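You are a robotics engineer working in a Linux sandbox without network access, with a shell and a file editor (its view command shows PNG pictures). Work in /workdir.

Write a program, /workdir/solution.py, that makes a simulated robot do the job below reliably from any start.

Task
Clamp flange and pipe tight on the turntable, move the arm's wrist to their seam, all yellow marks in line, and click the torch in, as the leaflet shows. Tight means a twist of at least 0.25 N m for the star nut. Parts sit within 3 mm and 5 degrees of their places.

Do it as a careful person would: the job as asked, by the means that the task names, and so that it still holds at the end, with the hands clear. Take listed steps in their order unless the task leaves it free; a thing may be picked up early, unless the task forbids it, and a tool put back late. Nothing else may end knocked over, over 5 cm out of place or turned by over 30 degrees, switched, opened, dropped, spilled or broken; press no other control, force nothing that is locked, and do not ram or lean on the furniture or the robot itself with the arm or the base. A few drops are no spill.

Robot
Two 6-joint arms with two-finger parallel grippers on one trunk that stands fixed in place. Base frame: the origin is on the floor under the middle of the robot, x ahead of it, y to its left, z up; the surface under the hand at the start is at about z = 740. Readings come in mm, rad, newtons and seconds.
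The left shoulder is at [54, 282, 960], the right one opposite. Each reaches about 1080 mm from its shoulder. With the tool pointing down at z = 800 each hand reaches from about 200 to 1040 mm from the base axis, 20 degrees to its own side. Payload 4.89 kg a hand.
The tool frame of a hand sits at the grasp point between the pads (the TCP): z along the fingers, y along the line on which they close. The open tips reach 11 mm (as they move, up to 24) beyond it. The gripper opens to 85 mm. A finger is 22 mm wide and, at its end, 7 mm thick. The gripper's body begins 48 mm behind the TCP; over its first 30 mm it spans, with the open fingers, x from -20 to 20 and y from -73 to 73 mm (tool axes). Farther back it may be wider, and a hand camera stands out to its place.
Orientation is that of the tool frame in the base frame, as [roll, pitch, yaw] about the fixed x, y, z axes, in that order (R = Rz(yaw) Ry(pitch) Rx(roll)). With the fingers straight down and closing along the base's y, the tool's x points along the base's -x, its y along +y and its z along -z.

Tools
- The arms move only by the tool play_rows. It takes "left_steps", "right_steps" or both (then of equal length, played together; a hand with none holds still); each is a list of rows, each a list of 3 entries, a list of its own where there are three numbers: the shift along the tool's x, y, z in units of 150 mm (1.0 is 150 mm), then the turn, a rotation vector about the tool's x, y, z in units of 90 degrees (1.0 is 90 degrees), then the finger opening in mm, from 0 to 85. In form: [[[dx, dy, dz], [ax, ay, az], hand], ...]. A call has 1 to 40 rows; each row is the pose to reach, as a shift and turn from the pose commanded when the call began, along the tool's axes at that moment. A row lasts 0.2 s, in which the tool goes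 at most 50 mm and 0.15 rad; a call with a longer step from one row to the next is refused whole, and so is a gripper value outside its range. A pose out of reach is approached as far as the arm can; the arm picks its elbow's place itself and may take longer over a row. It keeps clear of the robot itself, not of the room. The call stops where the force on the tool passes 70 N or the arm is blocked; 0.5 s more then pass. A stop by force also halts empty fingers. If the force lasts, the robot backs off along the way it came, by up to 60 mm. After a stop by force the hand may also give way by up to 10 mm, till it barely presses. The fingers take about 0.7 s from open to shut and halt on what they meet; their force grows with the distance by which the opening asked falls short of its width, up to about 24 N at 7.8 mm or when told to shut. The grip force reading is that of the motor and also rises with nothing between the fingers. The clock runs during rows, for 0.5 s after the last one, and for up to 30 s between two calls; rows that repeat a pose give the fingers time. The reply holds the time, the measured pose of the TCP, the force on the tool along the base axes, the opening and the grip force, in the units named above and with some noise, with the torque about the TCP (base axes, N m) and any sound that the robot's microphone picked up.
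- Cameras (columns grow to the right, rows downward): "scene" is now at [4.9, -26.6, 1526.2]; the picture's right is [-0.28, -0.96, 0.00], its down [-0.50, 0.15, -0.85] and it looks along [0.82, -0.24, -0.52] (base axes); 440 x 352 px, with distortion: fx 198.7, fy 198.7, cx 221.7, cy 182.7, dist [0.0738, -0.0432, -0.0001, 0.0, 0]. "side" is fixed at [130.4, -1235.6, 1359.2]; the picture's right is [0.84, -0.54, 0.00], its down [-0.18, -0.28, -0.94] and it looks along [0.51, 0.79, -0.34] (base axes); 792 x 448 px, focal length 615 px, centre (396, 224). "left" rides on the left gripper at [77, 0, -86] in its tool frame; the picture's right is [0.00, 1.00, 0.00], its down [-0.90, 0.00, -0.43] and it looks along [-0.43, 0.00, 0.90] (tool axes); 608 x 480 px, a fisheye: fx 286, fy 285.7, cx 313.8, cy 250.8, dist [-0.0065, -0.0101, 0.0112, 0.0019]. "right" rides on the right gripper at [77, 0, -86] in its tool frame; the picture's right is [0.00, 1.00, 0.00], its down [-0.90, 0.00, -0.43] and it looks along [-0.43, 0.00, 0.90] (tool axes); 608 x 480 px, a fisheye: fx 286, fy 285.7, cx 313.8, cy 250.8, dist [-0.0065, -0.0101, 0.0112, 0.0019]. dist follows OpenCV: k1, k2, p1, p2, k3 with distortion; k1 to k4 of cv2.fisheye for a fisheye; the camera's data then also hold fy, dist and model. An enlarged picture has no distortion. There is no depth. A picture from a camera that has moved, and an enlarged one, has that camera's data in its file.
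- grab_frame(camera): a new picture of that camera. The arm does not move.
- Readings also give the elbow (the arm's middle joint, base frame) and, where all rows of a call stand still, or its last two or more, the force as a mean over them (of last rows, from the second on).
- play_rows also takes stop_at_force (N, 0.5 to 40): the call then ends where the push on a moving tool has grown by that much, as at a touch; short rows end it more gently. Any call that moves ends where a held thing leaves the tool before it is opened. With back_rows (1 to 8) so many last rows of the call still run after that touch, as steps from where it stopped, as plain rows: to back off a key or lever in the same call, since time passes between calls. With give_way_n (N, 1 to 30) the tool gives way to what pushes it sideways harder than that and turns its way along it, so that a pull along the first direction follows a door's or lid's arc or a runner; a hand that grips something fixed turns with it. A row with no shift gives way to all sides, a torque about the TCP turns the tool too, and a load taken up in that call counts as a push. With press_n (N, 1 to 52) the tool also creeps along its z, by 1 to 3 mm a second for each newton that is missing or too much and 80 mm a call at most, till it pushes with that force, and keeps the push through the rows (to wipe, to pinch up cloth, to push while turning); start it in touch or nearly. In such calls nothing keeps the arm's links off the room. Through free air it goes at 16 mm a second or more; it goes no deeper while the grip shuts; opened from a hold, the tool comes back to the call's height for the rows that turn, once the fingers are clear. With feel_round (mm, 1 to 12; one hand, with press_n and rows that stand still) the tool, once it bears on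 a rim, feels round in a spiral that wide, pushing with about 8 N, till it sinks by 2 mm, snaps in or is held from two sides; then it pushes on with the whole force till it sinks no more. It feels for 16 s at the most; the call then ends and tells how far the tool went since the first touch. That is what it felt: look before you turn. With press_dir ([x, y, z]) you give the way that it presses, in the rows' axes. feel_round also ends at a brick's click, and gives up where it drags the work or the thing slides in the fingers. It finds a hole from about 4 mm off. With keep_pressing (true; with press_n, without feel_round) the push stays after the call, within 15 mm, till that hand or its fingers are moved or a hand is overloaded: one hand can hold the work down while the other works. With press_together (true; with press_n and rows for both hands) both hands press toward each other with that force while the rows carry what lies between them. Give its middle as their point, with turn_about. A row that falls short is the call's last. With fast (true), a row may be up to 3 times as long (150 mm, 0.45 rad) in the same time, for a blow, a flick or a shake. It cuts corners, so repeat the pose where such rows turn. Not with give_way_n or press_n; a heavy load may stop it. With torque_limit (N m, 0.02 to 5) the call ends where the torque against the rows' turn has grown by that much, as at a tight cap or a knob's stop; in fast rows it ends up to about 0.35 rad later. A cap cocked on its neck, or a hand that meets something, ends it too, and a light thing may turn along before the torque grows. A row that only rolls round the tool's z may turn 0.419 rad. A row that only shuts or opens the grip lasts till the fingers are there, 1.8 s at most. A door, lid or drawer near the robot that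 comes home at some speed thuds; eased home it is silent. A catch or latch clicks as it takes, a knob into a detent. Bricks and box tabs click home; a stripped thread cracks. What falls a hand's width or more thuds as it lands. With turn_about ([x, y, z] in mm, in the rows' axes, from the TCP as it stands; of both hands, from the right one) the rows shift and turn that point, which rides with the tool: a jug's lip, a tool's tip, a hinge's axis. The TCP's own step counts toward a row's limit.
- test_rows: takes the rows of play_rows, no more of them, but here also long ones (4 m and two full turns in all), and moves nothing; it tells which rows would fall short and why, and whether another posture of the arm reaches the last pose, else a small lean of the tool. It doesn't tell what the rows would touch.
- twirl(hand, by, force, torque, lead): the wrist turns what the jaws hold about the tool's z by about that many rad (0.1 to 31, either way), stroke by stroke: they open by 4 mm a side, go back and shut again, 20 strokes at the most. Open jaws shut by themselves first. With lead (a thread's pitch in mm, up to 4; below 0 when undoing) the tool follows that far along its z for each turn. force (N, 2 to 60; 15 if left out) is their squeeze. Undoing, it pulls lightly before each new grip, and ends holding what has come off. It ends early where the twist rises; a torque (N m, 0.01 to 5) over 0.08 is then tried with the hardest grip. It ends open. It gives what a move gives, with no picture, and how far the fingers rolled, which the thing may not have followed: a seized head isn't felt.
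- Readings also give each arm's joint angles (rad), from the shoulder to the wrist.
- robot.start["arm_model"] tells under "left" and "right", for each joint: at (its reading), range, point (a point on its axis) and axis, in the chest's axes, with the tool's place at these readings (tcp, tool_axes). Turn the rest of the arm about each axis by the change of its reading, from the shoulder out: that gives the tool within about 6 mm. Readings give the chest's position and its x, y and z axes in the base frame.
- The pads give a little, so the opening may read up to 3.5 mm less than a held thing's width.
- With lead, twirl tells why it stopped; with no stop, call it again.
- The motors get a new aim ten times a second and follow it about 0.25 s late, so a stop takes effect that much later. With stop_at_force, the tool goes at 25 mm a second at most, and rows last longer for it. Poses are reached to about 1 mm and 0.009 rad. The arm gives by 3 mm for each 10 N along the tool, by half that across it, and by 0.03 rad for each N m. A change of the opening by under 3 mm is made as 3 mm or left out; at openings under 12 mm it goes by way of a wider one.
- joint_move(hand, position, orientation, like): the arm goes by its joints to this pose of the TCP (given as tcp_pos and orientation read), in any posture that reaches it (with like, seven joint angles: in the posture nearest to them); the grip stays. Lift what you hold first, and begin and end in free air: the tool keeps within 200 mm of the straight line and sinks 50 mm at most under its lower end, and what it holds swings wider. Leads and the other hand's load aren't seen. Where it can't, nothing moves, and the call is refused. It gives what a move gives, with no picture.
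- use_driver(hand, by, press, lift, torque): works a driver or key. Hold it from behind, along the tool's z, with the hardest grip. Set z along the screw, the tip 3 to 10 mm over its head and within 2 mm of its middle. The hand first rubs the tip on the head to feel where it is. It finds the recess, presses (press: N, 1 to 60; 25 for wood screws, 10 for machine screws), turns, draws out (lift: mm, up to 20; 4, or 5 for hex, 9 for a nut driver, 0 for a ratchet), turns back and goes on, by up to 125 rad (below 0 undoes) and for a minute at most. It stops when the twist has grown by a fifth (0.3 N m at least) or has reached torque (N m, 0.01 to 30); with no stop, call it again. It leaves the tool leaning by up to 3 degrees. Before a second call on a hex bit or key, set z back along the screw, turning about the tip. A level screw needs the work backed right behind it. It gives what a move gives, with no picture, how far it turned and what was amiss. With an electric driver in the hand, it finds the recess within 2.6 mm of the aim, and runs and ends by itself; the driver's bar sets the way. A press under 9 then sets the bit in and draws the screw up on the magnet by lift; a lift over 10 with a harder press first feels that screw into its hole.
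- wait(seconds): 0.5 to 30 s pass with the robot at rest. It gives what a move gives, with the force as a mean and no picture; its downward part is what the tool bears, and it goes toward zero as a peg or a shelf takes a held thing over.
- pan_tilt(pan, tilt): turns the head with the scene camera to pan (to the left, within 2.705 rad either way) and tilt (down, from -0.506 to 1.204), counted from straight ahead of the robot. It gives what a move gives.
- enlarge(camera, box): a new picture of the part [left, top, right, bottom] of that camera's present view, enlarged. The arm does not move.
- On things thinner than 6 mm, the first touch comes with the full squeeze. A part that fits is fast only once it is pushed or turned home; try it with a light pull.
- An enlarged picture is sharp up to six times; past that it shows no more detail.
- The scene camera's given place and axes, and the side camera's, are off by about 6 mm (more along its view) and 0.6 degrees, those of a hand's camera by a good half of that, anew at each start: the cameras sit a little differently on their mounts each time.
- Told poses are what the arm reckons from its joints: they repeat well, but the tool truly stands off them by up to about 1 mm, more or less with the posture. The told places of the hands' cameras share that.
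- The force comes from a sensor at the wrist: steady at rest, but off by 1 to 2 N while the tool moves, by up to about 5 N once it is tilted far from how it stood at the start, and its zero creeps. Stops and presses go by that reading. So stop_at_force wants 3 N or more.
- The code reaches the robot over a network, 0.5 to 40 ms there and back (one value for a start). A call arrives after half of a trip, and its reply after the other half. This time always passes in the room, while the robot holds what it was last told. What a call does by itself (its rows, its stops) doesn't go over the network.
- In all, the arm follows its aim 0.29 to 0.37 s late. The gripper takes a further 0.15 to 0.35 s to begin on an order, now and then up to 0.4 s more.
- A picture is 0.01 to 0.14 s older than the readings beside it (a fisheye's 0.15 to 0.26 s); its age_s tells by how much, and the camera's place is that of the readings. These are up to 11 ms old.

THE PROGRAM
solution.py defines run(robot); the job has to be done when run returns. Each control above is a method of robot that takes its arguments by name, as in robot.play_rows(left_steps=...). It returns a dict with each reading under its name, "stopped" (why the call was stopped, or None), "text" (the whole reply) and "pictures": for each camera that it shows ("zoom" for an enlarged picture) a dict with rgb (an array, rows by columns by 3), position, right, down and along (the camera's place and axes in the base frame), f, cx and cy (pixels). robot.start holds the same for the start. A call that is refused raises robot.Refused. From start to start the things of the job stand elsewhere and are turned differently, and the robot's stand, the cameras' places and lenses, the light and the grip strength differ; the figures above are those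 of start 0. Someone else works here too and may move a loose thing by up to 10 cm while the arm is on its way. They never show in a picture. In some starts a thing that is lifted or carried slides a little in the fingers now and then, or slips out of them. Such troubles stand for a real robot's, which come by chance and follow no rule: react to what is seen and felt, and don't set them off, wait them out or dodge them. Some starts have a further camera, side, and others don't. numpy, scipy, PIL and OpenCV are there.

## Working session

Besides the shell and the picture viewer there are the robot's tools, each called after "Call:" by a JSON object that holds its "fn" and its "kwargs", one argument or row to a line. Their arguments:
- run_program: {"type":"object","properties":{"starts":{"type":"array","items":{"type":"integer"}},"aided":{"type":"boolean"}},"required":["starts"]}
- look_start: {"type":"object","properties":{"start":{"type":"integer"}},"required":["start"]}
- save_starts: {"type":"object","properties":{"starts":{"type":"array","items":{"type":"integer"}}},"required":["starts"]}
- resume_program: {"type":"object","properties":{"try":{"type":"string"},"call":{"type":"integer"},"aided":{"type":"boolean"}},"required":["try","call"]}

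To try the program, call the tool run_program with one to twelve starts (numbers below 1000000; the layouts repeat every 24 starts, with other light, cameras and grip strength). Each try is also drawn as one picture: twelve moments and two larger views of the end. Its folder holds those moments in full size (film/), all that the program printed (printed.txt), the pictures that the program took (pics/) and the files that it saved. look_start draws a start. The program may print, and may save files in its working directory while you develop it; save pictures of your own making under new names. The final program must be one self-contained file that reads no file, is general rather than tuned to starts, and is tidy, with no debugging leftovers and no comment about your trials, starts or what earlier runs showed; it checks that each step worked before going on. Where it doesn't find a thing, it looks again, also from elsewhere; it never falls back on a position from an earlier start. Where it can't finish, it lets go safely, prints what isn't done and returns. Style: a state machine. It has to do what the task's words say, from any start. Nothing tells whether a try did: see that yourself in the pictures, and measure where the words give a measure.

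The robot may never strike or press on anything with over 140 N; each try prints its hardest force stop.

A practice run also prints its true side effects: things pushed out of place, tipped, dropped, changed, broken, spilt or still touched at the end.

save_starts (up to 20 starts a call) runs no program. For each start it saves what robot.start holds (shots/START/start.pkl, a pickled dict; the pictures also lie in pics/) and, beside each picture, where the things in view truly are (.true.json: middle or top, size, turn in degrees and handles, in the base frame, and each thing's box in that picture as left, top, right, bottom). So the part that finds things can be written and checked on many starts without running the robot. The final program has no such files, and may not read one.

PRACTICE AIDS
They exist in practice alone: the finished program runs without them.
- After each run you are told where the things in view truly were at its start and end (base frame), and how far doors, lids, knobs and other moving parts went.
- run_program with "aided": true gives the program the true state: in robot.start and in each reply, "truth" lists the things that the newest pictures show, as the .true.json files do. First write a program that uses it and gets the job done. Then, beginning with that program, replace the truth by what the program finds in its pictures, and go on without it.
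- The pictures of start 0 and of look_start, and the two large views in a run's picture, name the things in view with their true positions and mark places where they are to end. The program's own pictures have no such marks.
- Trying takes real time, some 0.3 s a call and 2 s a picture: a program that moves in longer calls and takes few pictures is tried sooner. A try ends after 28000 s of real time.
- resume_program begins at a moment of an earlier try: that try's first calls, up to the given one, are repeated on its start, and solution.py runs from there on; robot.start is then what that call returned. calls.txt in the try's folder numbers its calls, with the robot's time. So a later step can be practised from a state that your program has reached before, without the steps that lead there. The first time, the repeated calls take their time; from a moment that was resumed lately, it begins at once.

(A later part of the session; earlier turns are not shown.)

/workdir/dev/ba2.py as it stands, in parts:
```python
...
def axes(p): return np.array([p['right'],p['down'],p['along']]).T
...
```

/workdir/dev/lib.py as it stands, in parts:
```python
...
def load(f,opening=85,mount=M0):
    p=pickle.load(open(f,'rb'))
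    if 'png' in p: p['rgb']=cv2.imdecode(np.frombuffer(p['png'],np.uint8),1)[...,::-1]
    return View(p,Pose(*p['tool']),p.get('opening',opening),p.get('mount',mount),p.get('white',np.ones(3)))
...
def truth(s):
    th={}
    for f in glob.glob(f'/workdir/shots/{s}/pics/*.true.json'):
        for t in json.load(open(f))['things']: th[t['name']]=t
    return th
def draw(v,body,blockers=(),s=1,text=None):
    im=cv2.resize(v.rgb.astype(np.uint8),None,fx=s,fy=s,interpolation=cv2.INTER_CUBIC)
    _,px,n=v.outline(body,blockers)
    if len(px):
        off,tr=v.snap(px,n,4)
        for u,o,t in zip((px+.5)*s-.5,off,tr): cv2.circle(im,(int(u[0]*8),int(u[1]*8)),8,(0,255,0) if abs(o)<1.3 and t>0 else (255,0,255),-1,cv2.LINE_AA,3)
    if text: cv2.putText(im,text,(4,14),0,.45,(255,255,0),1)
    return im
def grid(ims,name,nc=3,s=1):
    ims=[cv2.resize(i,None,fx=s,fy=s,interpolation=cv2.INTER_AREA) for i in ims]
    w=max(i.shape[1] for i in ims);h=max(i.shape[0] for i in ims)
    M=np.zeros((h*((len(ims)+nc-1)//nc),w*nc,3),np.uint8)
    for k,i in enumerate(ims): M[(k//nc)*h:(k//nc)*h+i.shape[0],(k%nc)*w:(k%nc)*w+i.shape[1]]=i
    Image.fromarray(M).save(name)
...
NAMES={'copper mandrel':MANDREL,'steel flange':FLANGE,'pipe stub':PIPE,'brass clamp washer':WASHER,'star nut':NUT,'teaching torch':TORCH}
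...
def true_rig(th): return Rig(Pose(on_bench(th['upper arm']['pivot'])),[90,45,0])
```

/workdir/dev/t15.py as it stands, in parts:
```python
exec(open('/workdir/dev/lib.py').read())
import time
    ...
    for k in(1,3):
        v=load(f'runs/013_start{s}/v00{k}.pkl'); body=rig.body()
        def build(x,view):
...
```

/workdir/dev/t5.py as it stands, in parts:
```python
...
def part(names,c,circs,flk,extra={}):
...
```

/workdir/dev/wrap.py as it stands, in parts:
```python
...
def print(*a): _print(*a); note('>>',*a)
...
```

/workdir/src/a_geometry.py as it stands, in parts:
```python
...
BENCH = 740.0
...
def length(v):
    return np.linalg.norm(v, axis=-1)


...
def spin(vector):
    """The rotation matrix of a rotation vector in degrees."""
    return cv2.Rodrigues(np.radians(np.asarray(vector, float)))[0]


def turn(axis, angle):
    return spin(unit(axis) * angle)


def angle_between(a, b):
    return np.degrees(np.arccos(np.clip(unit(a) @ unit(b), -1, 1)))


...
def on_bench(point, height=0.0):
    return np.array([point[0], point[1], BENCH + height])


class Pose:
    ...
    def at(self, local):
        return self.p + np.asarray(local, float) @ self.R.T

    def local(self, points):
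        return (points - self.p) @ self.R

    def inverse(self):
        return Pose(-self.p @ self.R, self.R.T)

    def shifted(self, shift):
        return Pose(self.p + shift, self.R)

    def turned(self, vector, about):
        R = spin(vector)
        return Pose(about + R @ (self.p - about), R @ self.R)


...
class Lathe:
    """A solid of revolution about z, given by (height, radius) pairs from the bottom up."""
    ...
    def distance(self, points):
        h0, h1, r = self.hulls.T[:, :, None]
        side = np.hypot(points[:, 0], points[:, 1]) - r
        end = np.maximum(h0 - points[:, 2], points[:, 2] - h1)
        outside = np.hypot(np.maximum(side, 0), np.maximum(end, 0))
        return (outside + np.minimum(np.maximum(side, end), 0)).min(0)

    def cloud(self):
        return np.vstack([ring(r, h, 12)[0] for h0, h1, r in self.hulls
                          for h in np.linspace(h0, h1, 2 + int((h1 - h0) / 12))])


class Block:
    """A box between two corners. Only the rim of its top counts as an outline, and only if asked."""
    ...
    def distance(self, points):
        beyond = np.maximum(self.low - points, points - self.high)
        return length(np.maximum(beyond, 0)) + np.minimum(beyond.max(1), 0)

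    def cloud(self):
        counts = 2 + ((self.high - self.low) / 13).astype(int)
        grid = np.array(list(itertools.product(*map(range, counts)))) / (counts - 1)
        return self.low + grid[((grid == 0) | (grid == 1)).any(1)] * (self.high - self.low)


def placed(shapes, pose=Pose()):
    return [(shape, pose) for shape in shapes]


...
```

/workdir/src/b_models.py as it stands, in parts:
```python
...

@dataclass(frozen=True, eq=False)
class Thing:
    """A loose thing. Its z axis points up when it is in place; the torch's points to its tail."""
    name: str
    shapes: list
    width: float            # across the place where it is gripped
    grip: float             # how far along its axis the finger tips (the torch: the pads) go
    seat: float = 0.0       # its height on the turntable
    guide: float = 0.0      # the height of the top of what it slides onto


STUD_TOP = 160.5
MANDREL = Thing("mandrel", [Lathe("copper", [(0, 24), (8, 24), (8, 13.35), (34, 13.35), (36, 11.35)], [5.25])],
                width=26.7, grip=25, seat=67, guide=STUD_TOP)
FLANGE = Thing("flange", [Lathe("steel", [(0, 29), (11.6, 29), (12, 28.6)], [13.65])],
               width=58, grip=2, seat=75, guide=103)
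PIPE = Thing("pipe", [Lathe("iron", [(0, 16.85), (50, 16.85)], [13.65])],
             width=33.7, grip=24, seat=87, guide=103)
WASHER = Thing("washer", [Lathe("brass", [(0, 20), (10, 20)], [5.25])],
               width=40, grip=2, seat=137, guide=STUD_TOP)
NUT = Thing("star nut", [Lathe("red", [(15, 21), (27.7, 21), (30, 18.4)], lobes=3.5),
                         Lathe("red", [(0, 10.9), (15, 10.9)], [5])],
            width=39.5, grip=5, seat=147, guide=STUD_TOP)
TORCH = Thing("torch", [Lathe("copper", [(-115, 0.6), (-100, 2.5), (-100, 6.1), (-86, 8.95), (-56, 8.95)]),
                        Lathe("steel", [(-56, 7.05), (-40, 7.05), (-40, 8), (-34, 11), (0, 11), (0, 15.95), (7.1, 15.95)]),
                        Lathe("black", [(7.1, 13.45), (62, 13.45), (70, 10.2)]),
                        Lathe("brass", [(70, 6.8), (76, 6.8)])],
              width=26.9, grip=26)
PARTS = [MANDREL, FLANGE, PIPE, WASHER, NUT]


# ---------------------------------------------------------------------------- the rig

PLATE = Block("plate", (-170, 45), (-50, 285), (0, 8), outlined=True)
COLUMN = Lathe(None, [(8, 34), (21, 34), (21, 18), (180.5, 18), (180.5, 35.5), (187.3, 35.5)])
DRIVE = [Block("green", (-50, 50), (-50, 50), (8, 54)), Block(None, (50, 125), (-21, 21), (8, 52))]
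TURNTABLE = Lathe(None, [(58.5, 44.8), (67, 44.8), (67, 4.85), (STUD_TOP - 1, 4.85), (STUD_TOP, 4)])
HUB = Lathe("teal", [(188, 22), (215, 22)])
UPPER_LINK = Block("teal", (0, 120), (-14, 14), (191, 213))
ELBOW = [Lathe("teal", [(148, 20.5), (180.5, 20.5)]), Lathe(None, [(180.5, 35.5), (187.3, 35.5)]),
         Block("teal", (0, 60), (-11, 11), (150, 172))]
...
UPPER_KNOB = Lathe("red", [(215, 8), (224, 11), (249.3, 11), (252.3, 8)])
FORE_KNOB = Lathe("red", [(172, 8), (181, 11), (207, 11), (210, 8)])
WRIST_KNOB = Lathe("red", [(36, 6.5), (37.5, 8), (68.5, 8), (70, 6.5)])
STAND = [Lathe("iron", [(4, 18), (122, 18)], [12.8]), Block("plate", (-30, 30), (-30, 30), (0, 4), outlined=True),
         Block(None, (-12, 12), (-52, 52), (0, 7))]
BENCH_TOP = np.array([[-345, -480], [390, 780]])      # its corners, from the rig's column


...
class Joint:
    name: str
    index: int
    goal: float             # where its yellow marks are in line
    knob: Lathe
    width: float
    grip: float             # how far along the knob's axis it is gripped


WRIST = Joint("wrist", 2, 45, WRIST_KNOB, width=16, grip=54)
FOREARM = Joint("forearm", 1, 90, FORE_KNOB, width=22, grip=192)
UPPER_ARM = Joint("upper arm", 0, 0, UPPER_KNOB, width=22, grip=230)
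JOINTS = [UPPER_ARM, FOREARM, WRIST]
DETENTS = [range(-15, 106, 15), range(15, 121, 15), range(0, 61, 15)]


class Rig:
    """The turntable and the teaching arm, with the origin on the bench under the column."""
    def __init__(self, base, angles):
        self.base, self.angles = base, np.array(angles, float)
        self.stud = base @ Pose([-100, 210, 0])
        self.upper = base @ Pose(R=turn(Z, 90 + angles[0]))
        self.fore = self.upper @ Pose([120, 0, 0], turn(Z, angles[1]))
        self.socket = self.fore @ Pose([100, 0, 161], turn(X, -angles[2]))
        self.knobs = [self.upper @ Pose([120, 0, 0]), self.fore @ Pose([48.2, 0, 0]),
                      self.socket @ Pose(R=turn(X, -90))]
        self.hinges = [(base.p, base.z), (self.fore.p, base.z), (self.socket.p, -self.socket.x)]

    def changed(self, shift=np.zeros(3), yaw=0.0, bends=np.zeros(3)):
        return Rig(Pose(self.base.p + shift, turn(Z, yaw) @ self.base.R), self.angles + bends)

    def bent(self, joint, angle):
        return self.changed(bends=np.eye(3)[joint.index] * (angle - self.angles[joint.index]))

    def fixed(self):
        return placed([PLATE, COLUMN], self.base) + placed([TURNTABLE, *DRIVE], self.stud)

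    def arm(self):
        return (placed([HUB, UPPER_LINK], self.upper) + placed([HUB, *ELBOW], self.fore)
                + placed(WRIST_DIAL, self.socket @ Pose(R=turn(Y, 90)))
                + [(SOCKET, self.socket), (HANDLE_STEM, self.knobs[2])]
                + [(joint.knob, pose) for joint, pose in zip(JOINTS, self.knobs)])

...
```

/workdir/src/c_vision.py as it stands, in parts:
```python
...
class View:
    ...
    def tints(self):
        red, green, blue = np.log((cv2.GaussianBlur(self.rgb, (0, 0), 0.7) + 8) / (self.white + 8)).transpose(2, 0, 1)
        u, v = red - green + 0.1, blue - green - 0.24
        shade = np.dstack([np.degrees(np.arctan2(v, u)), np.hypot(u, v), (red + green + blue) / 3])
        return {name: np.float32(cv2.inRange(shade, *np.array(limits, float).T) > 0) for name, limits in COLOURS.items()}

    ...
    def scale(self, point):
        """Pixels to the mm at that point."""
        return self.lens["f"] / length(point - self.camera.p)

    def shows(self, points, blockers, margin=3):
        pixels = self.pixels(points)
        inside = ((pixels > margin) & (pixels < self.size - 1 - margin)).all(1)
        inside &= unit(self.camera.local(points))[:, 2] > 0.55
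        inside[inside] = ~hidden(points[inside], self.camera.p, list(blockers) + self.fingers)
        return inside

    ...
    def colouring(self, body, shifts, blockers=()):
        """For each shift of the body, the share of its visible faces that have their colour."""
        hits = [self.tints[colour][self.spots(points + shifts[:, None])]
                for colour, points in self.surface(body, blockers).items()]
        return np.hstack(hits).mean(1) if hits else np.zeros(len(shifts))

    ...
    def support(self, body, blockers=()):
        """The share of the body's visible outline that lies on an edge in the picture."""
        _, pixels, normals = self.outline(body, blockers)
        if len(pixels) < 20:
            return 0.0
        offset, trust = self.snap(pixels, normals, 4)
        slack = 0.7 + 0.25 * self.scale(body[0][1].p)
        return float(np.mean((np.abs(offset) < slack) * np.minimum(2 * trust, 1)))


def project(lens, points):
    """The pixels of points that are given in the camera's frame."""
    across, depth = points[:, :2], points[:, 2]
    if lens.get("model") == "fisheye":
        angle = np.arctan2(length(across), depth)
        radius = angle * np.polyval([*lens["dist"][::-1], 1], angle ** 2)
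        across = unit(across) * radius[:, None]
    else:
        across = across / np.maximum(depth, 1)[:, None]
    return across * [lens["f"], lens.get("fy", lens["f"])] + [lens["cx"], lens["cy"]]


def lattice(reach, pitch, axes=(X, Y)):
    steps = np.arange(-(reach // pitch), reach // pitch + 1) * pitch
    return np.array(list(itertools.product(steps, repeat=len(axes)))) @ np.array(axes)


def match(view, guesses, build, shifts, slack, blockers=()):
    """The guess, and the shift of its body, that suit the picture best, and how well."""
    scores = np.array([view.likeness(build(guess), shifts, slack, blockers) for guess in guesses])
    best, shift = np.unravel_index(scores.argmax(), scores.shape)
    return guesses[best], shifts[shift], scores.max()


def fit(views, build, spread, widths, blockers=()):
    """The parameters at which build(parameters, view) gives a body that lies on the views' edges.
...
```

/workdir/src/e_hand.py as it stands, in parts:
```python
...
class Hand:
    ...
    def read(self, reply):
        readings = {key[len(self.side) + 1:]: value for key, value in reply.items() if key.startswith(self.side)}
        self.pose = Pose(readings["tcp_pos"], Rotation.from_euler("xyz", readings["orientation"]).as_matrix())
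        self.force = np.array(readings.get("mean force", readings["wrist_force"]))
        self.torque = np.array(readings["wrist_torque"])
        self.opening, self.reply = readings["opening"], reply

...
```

View /workdir/my/a.png

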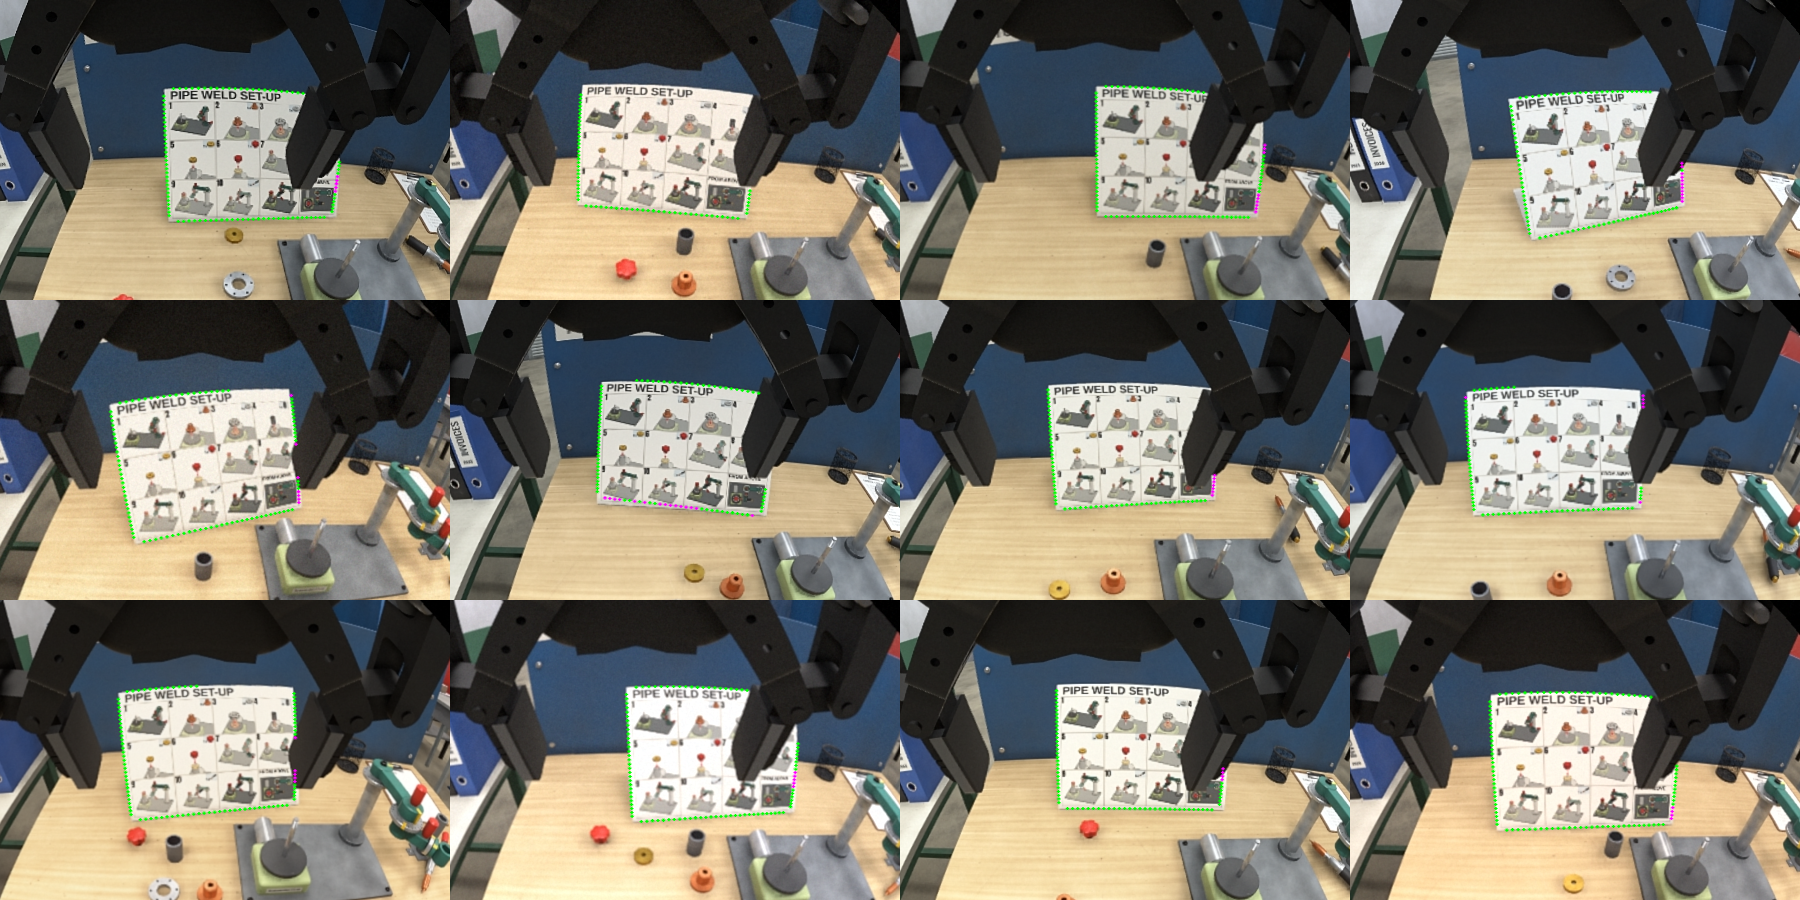

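```bash
cd /workdir; python - <<'E'
f='src/b_models.py'; s=open(f).read()
a=s.index('@dataclass(frozen=True, eq=False)\nclass Thing'); b=s.index('# ---------------------------------------------------------------------------- the rig')
s=s[:a]+'''@dataclass(frozen=True, eq=False)
class Thing:
    """A loose thing. Its z axis points up when it is in place; the torch's points to its tail."""
    name: str
    colour: str             # what gives it away on the bench
    shapes: list
    width: float            # across the place where it is gripped
    waist: float            # where along its axis it is gripped when it lies
    rests: tuple            # the tilts at which it can come to rest, the wanted one first
    grips: tuple = ()       # the grips in which it is fitted: the fingers' slant and place along its axis
    seat: float = 0.0       # its height on the turntable
    guide: float = 0.0      # the height of the top of what it slides onto

    def body(self, pose):
        return placed(self.shapes, pose)

    @functools.cached_property
    def points(self):
        return cloud(placed(self.shapes))

    def resting(self, point, tilt, yaw=0.0):
        """Its pose when it rests at that tilt with its waist over the point."""
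        R = turn(Z, yaw) @ turn(Y, tilt)
        return Pose(point - self.waist * R[:, 2] * [1, 1, 0] - Z * (self.points @ R[2]).min(), R)


STUD_TOP = 160.5
MANDREL = Thing("mandrel", "copper",
                [Lathe("copper", [(0, 24), (8, 24), (8, 13.35), (34, 13.35), (36, 11.35)], [5.25])],
                width=26.7, waist=22, rests=(0, 112, 180), grips=((25, 29), (12, 39), (0, 39)),
                seat=67, guide=STUD_TOP)
FLANGE = Thing("flange", "steel", [Lathe("steel", [(0, 29), (11.6, 29), (12, 28.6)], [13.65])],
               width=58, waist=6, rests=(0, 90), grips=((25, 16), (32, 16), (12, 16), (0, 16)),
               seat=75, guide=103)
PIPE = Thing("pipe", "iron", [Lathe("iron", [(0, 16.85), (50, 16.85)], [13.65])],
             width=33.7, waist=25, rests=(0, 90), grips=((12, 34), (25, 34), (0, 34)),
             seat=87, guide=103)
WASHER = Thing("washer", "brass", [Lathe("brass", [(0, 20), (10, 20)], [5.25])],
               width=40, waist=5, rests=(0, 90), grips=((12, 16), (0, 16), (25, 16)),
               seat=137, guide=STUD_TOP)
NUT = Thing("star nut", "red",
            [Lathe("red", [(15, 21), (27.7, 21), (30, 18.4)], lobes=3.5), Lathe("red", [(0, 10.9), (15, 10.9)], [5])],
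            width=39.5, waist=22, rests=(0, 60, 90, 180), grips=((0, 22),),
            seat=147, guide=STUD_TOP)
TORCH = Thing("torch", "black",
              [Lathe("copper", [(-115, 0.6), (-100, 2.5), (-100, 6.1), (-86, 8.95), (-56, 8.95)]),
               Lathe("steel", [(-56, 7.05), (-40, 7.05), (-40, 8), (-34, 11), (0, 11), (0, 15.95), (7.1, 15.95)]),
               Lathe("black", [(7.1, 13.45), (62, 13.45), (70, 10.2)]), Lathe("brass", [(70, 6.8), (76, 6.8)])],
              width=26.9, waist=30, rests=(90,), grips=((75, 24), (85, 23), (65, 26)))
PARTS = [MANDREL, FLANGE, PIPE, WASHER, NUT]

STAND = Thing("torch stand", "iron",
              [Lathe("iron", [(4, 18), (122, 18)], [12.8]), Block("plate", (-30, 30), (-30, 30), (0, 4), outlined=True),
               Block(None, (-12, 12), (-52, 52), (0, 7))], width=36, waist=0, rests=(0,))
LEAFLET = [Block("paper", (0, 298), (-210, 210), (-3, 0), outlined=True)]


'''+s[b:]
s=s.replace('''STAND = [Lathe("iron", [(4, 18), (122, 18)], [12.8]), Block("plate", (-30, 30), (-30, 30), (0, 4), outlined=True),
         Block(None, (-12, 12), (-52, 52), (0, 7))]
BENCH_TOP = np.array([[-345, -480], [390, 780]])      # its corners, from the rig's column
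''','''BENCH_TOP = Block(None, (-345, 390), (-480, 780), (-40, 0))
BENCH_BACK = [Block(None, (240, 390), (-480, 780), (0, 120)), Block(None, (370, 400), (-480, 780), (0, 500))]
''')
open(f,'w').write(s)
E
cat > src/d_scene.py <<'E'
# ---------------------------------------------------------------------------- finding things

def nudged(pose, x, frame=np.eye(3)):
    """The pose, shifted by the first three numbers and turned by the last three, along the frame's axes."""
    return pose.turned(frame @ x[3:6], pose.p).shifted(frame @ x[:3])


def widths_for(view, point, doubt):
    """Search widths in pixels that start wide enough for a doubt of so many mm."""
    return np.geomspace(max(doubt * view.scale(point), 4), 2.5, 5).round(0)


def wood_colour(view):
    points = on_bench(view.tool.p + 170 * X) + lattice(160, 10)
    return np.median(view.smooth[view.spots(points[view.shows(points, [])])], axis=0)


def patches(view, colour, middle, reach, height, blockers):
    """The places at that height, round the middle, where a patch of the colour stands out."""
    points = on_bench(middle, height) + lattice(reach, 5)
    side = round(len(points) ** 0.5)
    tinted = view.tints[colour][view.spots(points)] > 0
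    tinted[tinted] = view.shows(points[tinted], blockers)
    tinted = np.float32(tinted).reshape(side, side)
    contrast = cv2.GaussianBlur(tinted, (0, 0), 2.5) - cv2.GaussianBlur(tinted, (0, 0), 8)
    peaks = np.flatnonzero((contrast == cv2.dilate(contrast, np.ones((11, 11)))) & (contrast > 0.08))
    return points[peaks[np.argsort(-contrast.ravel()[peaks])]]


def find_rig(view):
    """The rig with its joints at their detents, or None."""
    guesses = [Rig(Pose(on_bench(spot) - turn(Z, yaw) @ STUD.p, turn(Z, yaw)), [90, 45, 0])
               for spot in patches(view, "green", view.tool.p + 200 * X, 450, 45, [])[:4]
               for yaw in range(-30, 31, 5)]
    if not guesses:
        return None
    rig, shift, _ = match(view, guesses, Rig.fixed, lattice(72, 4), 2)
    rig = rig.changed(shift)
    x = fit([view], lambda x, _: rig.changed(x * [1, 1, 0], x[2]).fixed(), [5, 5, 3], (5, 4, 3, 2))
    rig = find_detents(view, rig.changed(x * [1, 1, 0], x[2]))
    return rig if view.support(rig.fixed(), rig.arm()) > 0.45 else None


def find_detents(view, rig, blockers=()):
    for joint in JOINTS * 2:
        guesses = [rig.bent(joint, angle) for angle in joint.detents]
        rig = match(view, guesses, Rig.arm, lattice(4, 2), 2, rig.fixed() + list(blockers))[0]
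    return rig


def calibrate(hand, views, rig, rig_doubt):
    """Finds how the hand's camera sits on its mount, and the rig's exact place, from views of the rig."""
    def build(x, view):
        seen_from = view.camera @ (view.told @ Pose(x[:3], spin(x[3:6]))).inverse()
        return [(shape, seen_from @ pose) for shape, pose in rig.changed(x[6:9], x[9]).body()]

    for view in views:
        view.calibrate(np.zeros(6))
    spread = [3, 3, 3, 0.35, 0.35, 0.35] + [rig_doubt * k for k in (1, 1, 0.15, 0.1)]
    x = fit(views, build, spread, widths_for(views[0], rig.stud.p, 10))
    hand.mount = x[:6]
    for view in views:
        view.calibrate(hand.mount)
    return rig.changed(x[6:9], x[9])


class Scene:
    """What is known of the things on the bench."""

    def __init__(self, rig):
        self.rig, self.leaflet = rig, None
        self.loose = {}         # the pose of each thing that lies about, and the stand's
        self.stacked = []       # the parts that sit on the stud
        self.torch_in = False

    def seat(self, thing):
        if thing is TORCH:
            return self.rig.socket @ Pose(15 * Z)
        return self.rig.stud @ Pose(thing.seat * Z)

    def stack(self):
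        return [item for part in self.stacked for item in part.body(self.seat(part))]

    def visible(self, without=None):
        """All that can hide something."""
        body = self.rig.body() + self.stack() + (placed(LEAFLET, self.leaflet) if self.leaflet else [])
        body += TORCH.body(self.seat(TORCH)) if self.torch_in else []
        return body + [item for thing, pose in self.loose.items() if thing is not without for item in thing.body(pose)]

    def obstacles(self, without=None):
        return self.visible(without) + placed(BENCH_BACK, self.rig.base)

    def floor(self, point):
        """The point of the bench or of the rig's plate under that point, or None if neither is there."""
        for surface in (PLATE, BENCH_TOP):
            if surface.distance(self.rig.base.local(on_bench(point, surface.high[2] - 1))[None])[0] < 0:
                return on_bench(point, surface.high[2])
        return None

    def find_leaflet(self, view):
        def standing(point, yaw, lean):
            return Pose(point, turn(Z, yaw) @ turn(Y, lean - 90))

        blockers = self.rig.body()
        guesses = [standing(self.rig.base.at([x, y, 0]), yaw, 23)
                   for yaw in range(-24, 25, 4) for x in (50, 170) for y in range(130, 620, 120)]
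        pose, shift, _ = match(view, guesses, functools.partial(placed, LEAFLET), lattice(60, 6), 4, blockers)
        guesses = [standing(pose.p + shift, np.degrees(np.arctan2(-pose.y[0], pose.y[1])) + yaw, lean)
                   for yaw in range(-6, 7, 2) for lean in range(17, 30, 3)]
        pose, shift, score = match(view, guesses, functools.partial(placed, LEAFLET), lattice(21, 3), 2, blockers)
        if score > 0.75:
            self.leaflet = pose.shifted(shift)

    def find(self, view, thing, near=None, reach=700, thorough=False):
        """Looks for the thing, round a place if one is given, and notes its pose. True if it was seen."""
        blockers = self.visible(without=thing)
        middle = self.rig.base.at(BENCH_TOP.middle) if near is None else near
        spots = list(patches(view, thing.colour, middle, reach, 12, blockers))
        spots = [spot for spot in map(self.floor, spots) if spot is not None][:5]
        if thorough:
            tiles = on_bench(self.rig.base.at(PLATE.middle)) + lattice(180, 36)
            spots += [spot for spot in map(self.floor, tiles) if spot is not None and spot[2] > BENCH]
        sightings = [self.sight(view, thing, spots, tilt, blockers) for tilt in thing.rests if spots]
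        quality, pose = max(sightings, key=lambda sighting: sighting[0], default=(0, None))
        self.quality = quality
        if quality > 0.9:
            self.loose[thing] = pose
        return quality > 0.9

    @staticmethod
    def sight(view, thing, spots, tilt, blockers):
        """The best pose for the thing at that tilt near one of the spots, and its quality."""
        if tilt % 180:
            yaws = range(0, 360, 6 if thing is TORCH else 15)
        else:
            yaws = range(0, 60, 15) if thing is NUT else [0]
        guesses = [thing.resting(spot, tilt, yaw) for spot in spots for yaw in yaws]
        shifts = lattice(20, 2) if thing is not STAND else lattice(60, 3)
        pose, shift, _ = match(view, guesses, thing.body, shifts, 1.5, blockers)
        pose = pose.shifted(shift)
        spread = [3, 3, 1.5, 2, 2, 6] if tilt % 180 else [3, 3, 0.2, 0.2, 0.2, 6]
        x = fit([view], lambda x, _: thing.body(nudged(pose, x)), spread, widths_for(view, pose.p, 5), blockers)
        body = thing.body(nudged(pose, x))
        return view.quality(body, blockers), nudged(pose, x)


E
python - <<'E'
f='/workdir/src/c_vision.py'; s=open(f).read()
s=s.replace('''def project(lens''','''def XXX(lens''')
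s=s.replace('''        return float(np.mean((np.abs(offset) < slack) * np.minimum(2 * trust, 1)))

''','''        return float(np.mean((np.abs(offset) < slack) * np.minimum(2 * trust, 1)))

    def quality(self, body, blockers=()):
        """How surely the body is there, from 0 to 1.5, by its edges and its colours."""
        return self.support(body, blockers) + 0.5 * self.colouring(body, np.zeros((1, 3)), blockers)[0]

''').replace('def XXX(lens','def project(lens')
open(f,'w').write(s)
f='/workdir/src/b_models.py'; s=open(f).read()
s=s.replace("self.stud = base @ Pose([-100, 210, 0])","self.stud = base @ STUD")
s=s.replace('''PLATE = Block(''','''STUD = Pose([-100, 210, 0])
PLATE = Block(''')
s=s.replace('''    knob: Lathe
    width: float
    grip: float             # how far along the knob's axis it is gripped
''','''    detents: range
    knob: Lathe
    width: float
    grip: float             # how far along the knob's axis it is gripped
''')
s=s.replace('2, 45, WRIST_KNOB','2, 45, range(0, 61, 15), WRIST_KNOB').replace('1, 90, FORE_KNOB','1, 90, range(15, 121, 15), FORE_KNOB').replace('0, 0, UPPER_KNOB','0, 0, range(-15, 106, 15), UPPER_KNOB')
s=s.replace("DETENTS = [range(-15, 106, 15), range(15, 121, 15), range(0, 61, 15)]\n","")
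open(f,'w').write(s)
E
cat > dev/t16.py <<'E'
exec(open('/workdir/dev/lib.py').read())
import time
class H: pass
ims=[]
for s in map(int,sys.argv[1:]):
    th=truth(s); t0=time.time()
    l,r,c=[load(f'runs/013_start{s}/v00{k}.pkl',mount=np.zeros(6)) for k in(1,2,3)]
    for v in(l,r,c): v.white=wood_colour(v)
    rig=find_rig(c); t1=time.time()
    print(s,'rig',rig.base.p-true_rig(th).base.p,rig.angles,round(c.support(rig.fixed(),rig.arm()),2),'others',[None if q is None else (q.base.p-true_rig(th).base.p,q.angles) for q in map(find_rig,(l,r))])
    rig=true_rig(th); t2=time.time()
    calibrate(H,[c,r],rig,.1); calibrate(H,[l],rig,.1)
    sc=Scene(rig); sc.find_leaflet(l); t3=time.time()
    sc.find(r,STAND); print('   stand',round(sc.quality,2),sc.loose[STAND].p-rig.base.p if STAND in sc.loose else None)
    for v in(l,c,r):
        out=[]
        for n,thing in NAMES.items():
            if sc.find(v,thing):
                p=sc.loose[thing]; e=p.at([0,0,-19.5 if thing is TORCH else 0])-th[n]['centre'] if n in th else np.zeros(3)
                out.append(f'{thing.name[:4]} {sc.quality:.2f} {length(e[:2]):.1f}'+(f' TILT{angle_between(p.z,Z):.0f}' if p.z[2]<.99 and thing is not TORCH else ''))
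            else: out.append(f'{thing.name[:4]} ({sc.quality:.2f})')
        print('   ',' | '.join(out))
        if v is not c: ims.append(draw(v,sc.visible())[::-1,::-1][80:420])
    print('   times',round(t1-t0,1),round(t3-t2,1),round(time.time()-t3,1))
grid(ims,f'my/{"a" if sys.argv[1]=="0" else "b"}.png',3)
E
export OMP_NUM_THREADS=1 OPENBLAS_NUM_THREADS=1; python dev/t16.py 0 1 2 3 4 5 > /tmp/o1 2>&1 & python dev/t16.py 6 7 8 9 10 11 >/tmp/o2 2>&1; wait; cat /tmp/o1 /tmp/o2
```

```text
0 rig [0.53 0.61 0.  ] [90. 45.  0.] 0.77 others [(array([-0.4 , -1.03,  0.  ]), array([90., 45., 45.])), (array([2.44, 0.79, 0.  ]), array([90., 45.,  0.]))]
   stand 1.05 [ -52.07 -219.43    0.01]
    mand 1.35 1.4 | flan 0.97 760.8 | pipe 0.98 2.9 | wash 1.40 2.9 | star 1.20 3.3 | torc (0.86)
    mand 1.22 1.0 | flan 1.18 154.7 TILT90 | pipe (0.87) | wash 1.36 0.8 | star 1.12 0.8 | torc (0.72)
    mand 1.13 1.1 | flan 1.02 767.2 | pipe 1.25 15.5 TILT90 | wash 1.31 1.0 | star (0.00) | torc (0.48)
   times 5.0 2.1 53.5
1 rig [5.78 1.35 0.  ] [90. 45.  0.] 0.72 others [(array([4.61, 1.58, 0.  ]), array([ 90., 120.,   0.])), (array([ 3.08, -4.47,  0.  ]), array([90., 45.,  0.]))]
   stand 1.14 [ -53.34 -221.31    0.01]
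    mand 1.23 2.8 | flan 0.95 725.6 TILT90 | pipe 1.07 3.2 | wash 1.24 2.4 | star 1.26 2.0 | torc (0.74)
    mand 1.12 3.1 | flan 1.01 377.2 TILT91 | pipe 1.06 14.7 TILT91 | wash 1.37 3.6 | star 1.13 3.2 | torc (0.67)
    mand 1.06 1.8 | flan 1.27 0.7 | pipe 1.03 15.6 TILT90 | wash (0.69) | star 1.13 12.0 TILT59 | torc 0.92 3.2
   times 3.8 2.0 40.2
2 rig [ 4.85 -3.23  0.  ] [90. 45.  0.] 0.71 others [(array([ 8.49, -6.95,  0.  ]), array([ 90., 120.,   0.])), (array([ 0.66, -8.67,  0.  ]), array([90., 45.,  0.]))]
   stand 1.06 [ -52.71 -221.66    0.  ]
    mand 1.24 0.8 | flan 0.95 360.3 | pipe 1.01 2.1 | wash 1.25 0.9 | star 1.18 0.8 | torc (0.70)
    mand 1.18 4.3 | flan (0.89) | pipe 0.94 17.9 TILT91 | wash 1.33 3.7 | star 1.19 4.1 | torc (0.45)
    mand 1.12 18.1 TILT112 | flan 1.12 209.1 TILT91 | pipe 1.04 16.7 TILT90 | wash 1.34 1.9 | star 1.08 1.6 | torc (0.54)
   times 2.5 1.4 45.7
3 rig [4.58 3.45 0.  ] [90. 45.  0.] 0.7 others [(array([ 7.75, -3.3 ,  0.  ]), array([90., 15.,  0.])), None]
   stand 0.62 None
    mand 1.36 1.5 | flan (0.78) | pipe 1.12 790.5 TILT90 | wash 1.44 1.1 | star 1.16 2.0 | torc (0.84)
    mand 1.20 2.7 | flan 1.33 2.5 | pipe 1.04 2.6 | wash 1.37 2.0 | star 1.17 2.9 | torc (0.77)
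    mand 1.24 1.2 | flan (0.82) | pipe (0.70) | wash 0.97 672.0 TILT90 | star 1.10 1.3 | torc (0.41)
   times 2.9 2.0 45.5
Traceback (most recent call last):
  File "/workdir/dev/t16.py", line 10, in <module>
    print(s,'rig',rig.base.p-true_rig(th).base.p,rig.angles,round(c.support(rig.fixed(),rig.arm()),2),'others',[None if q is None else (q.base.p-true_rig(th).base.p,q.angles) for q in map(find_rig,(l,r))])
                  ^^^^^^^^
AttributeError: 'NoneType' object has no attribute 'base'
Traceback (most recent call last):
  File "/workdir/dev/t16.py", line 10, in <module>
    print(s,'rig',rig.base.p-true_rig(th).base.p,rig.angles,round(c.support(rig.fixed(),rig.arm()),2),'others',[None if q is None else (q.base.p-true_rig(th).base.p,q.angles) for q in map(find_rig,(l,r))])
                  ^^^^^^^^
AttributeError: 'NoneType' object has no attribute 'base'
```

```bash
cd /workdir; cat > dev/t17.py <<'E'
exec(open('/workdir/dev/lib.py').read())
ims=[]
PAL=dict(paper=(255,255,255),steel=(120,200,255),plate=(0,0,255),iron=(120,90,120),black=(0,0,0),red=(255,0,0),copper=(255,120,0),brass=(255,255,0),green=(0,255,0),teal=(0,130,110))
for f in sys.argv[1:]:
    v=load(f); v.white=wood_colour(v); print(v.white)
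    im=np.full(v.rgb.shape,(150,130,90),np.uint8)
    for k in ['steel','paper','plate','iron','black','red','copper','brass','green','teal']: im[v.tints[k]>0]=PAL[k]
    ims+=[v.rgb.astype(np.uint8)[::-1,::-1][60:440],im[::-1,::-1][60:440]]
grid(ims[0::2]+ims[1::2],'my/a.png',3)
E
python dev/t17.py runs/013_start4/v003.pkl runs/013_start6/v003.pkl runs/013_start2/v003.pkl
```

```text
[251.12 234.22 191.64]
[136.93 145.06 144.16]
[174.44 155.56 132.39]
```

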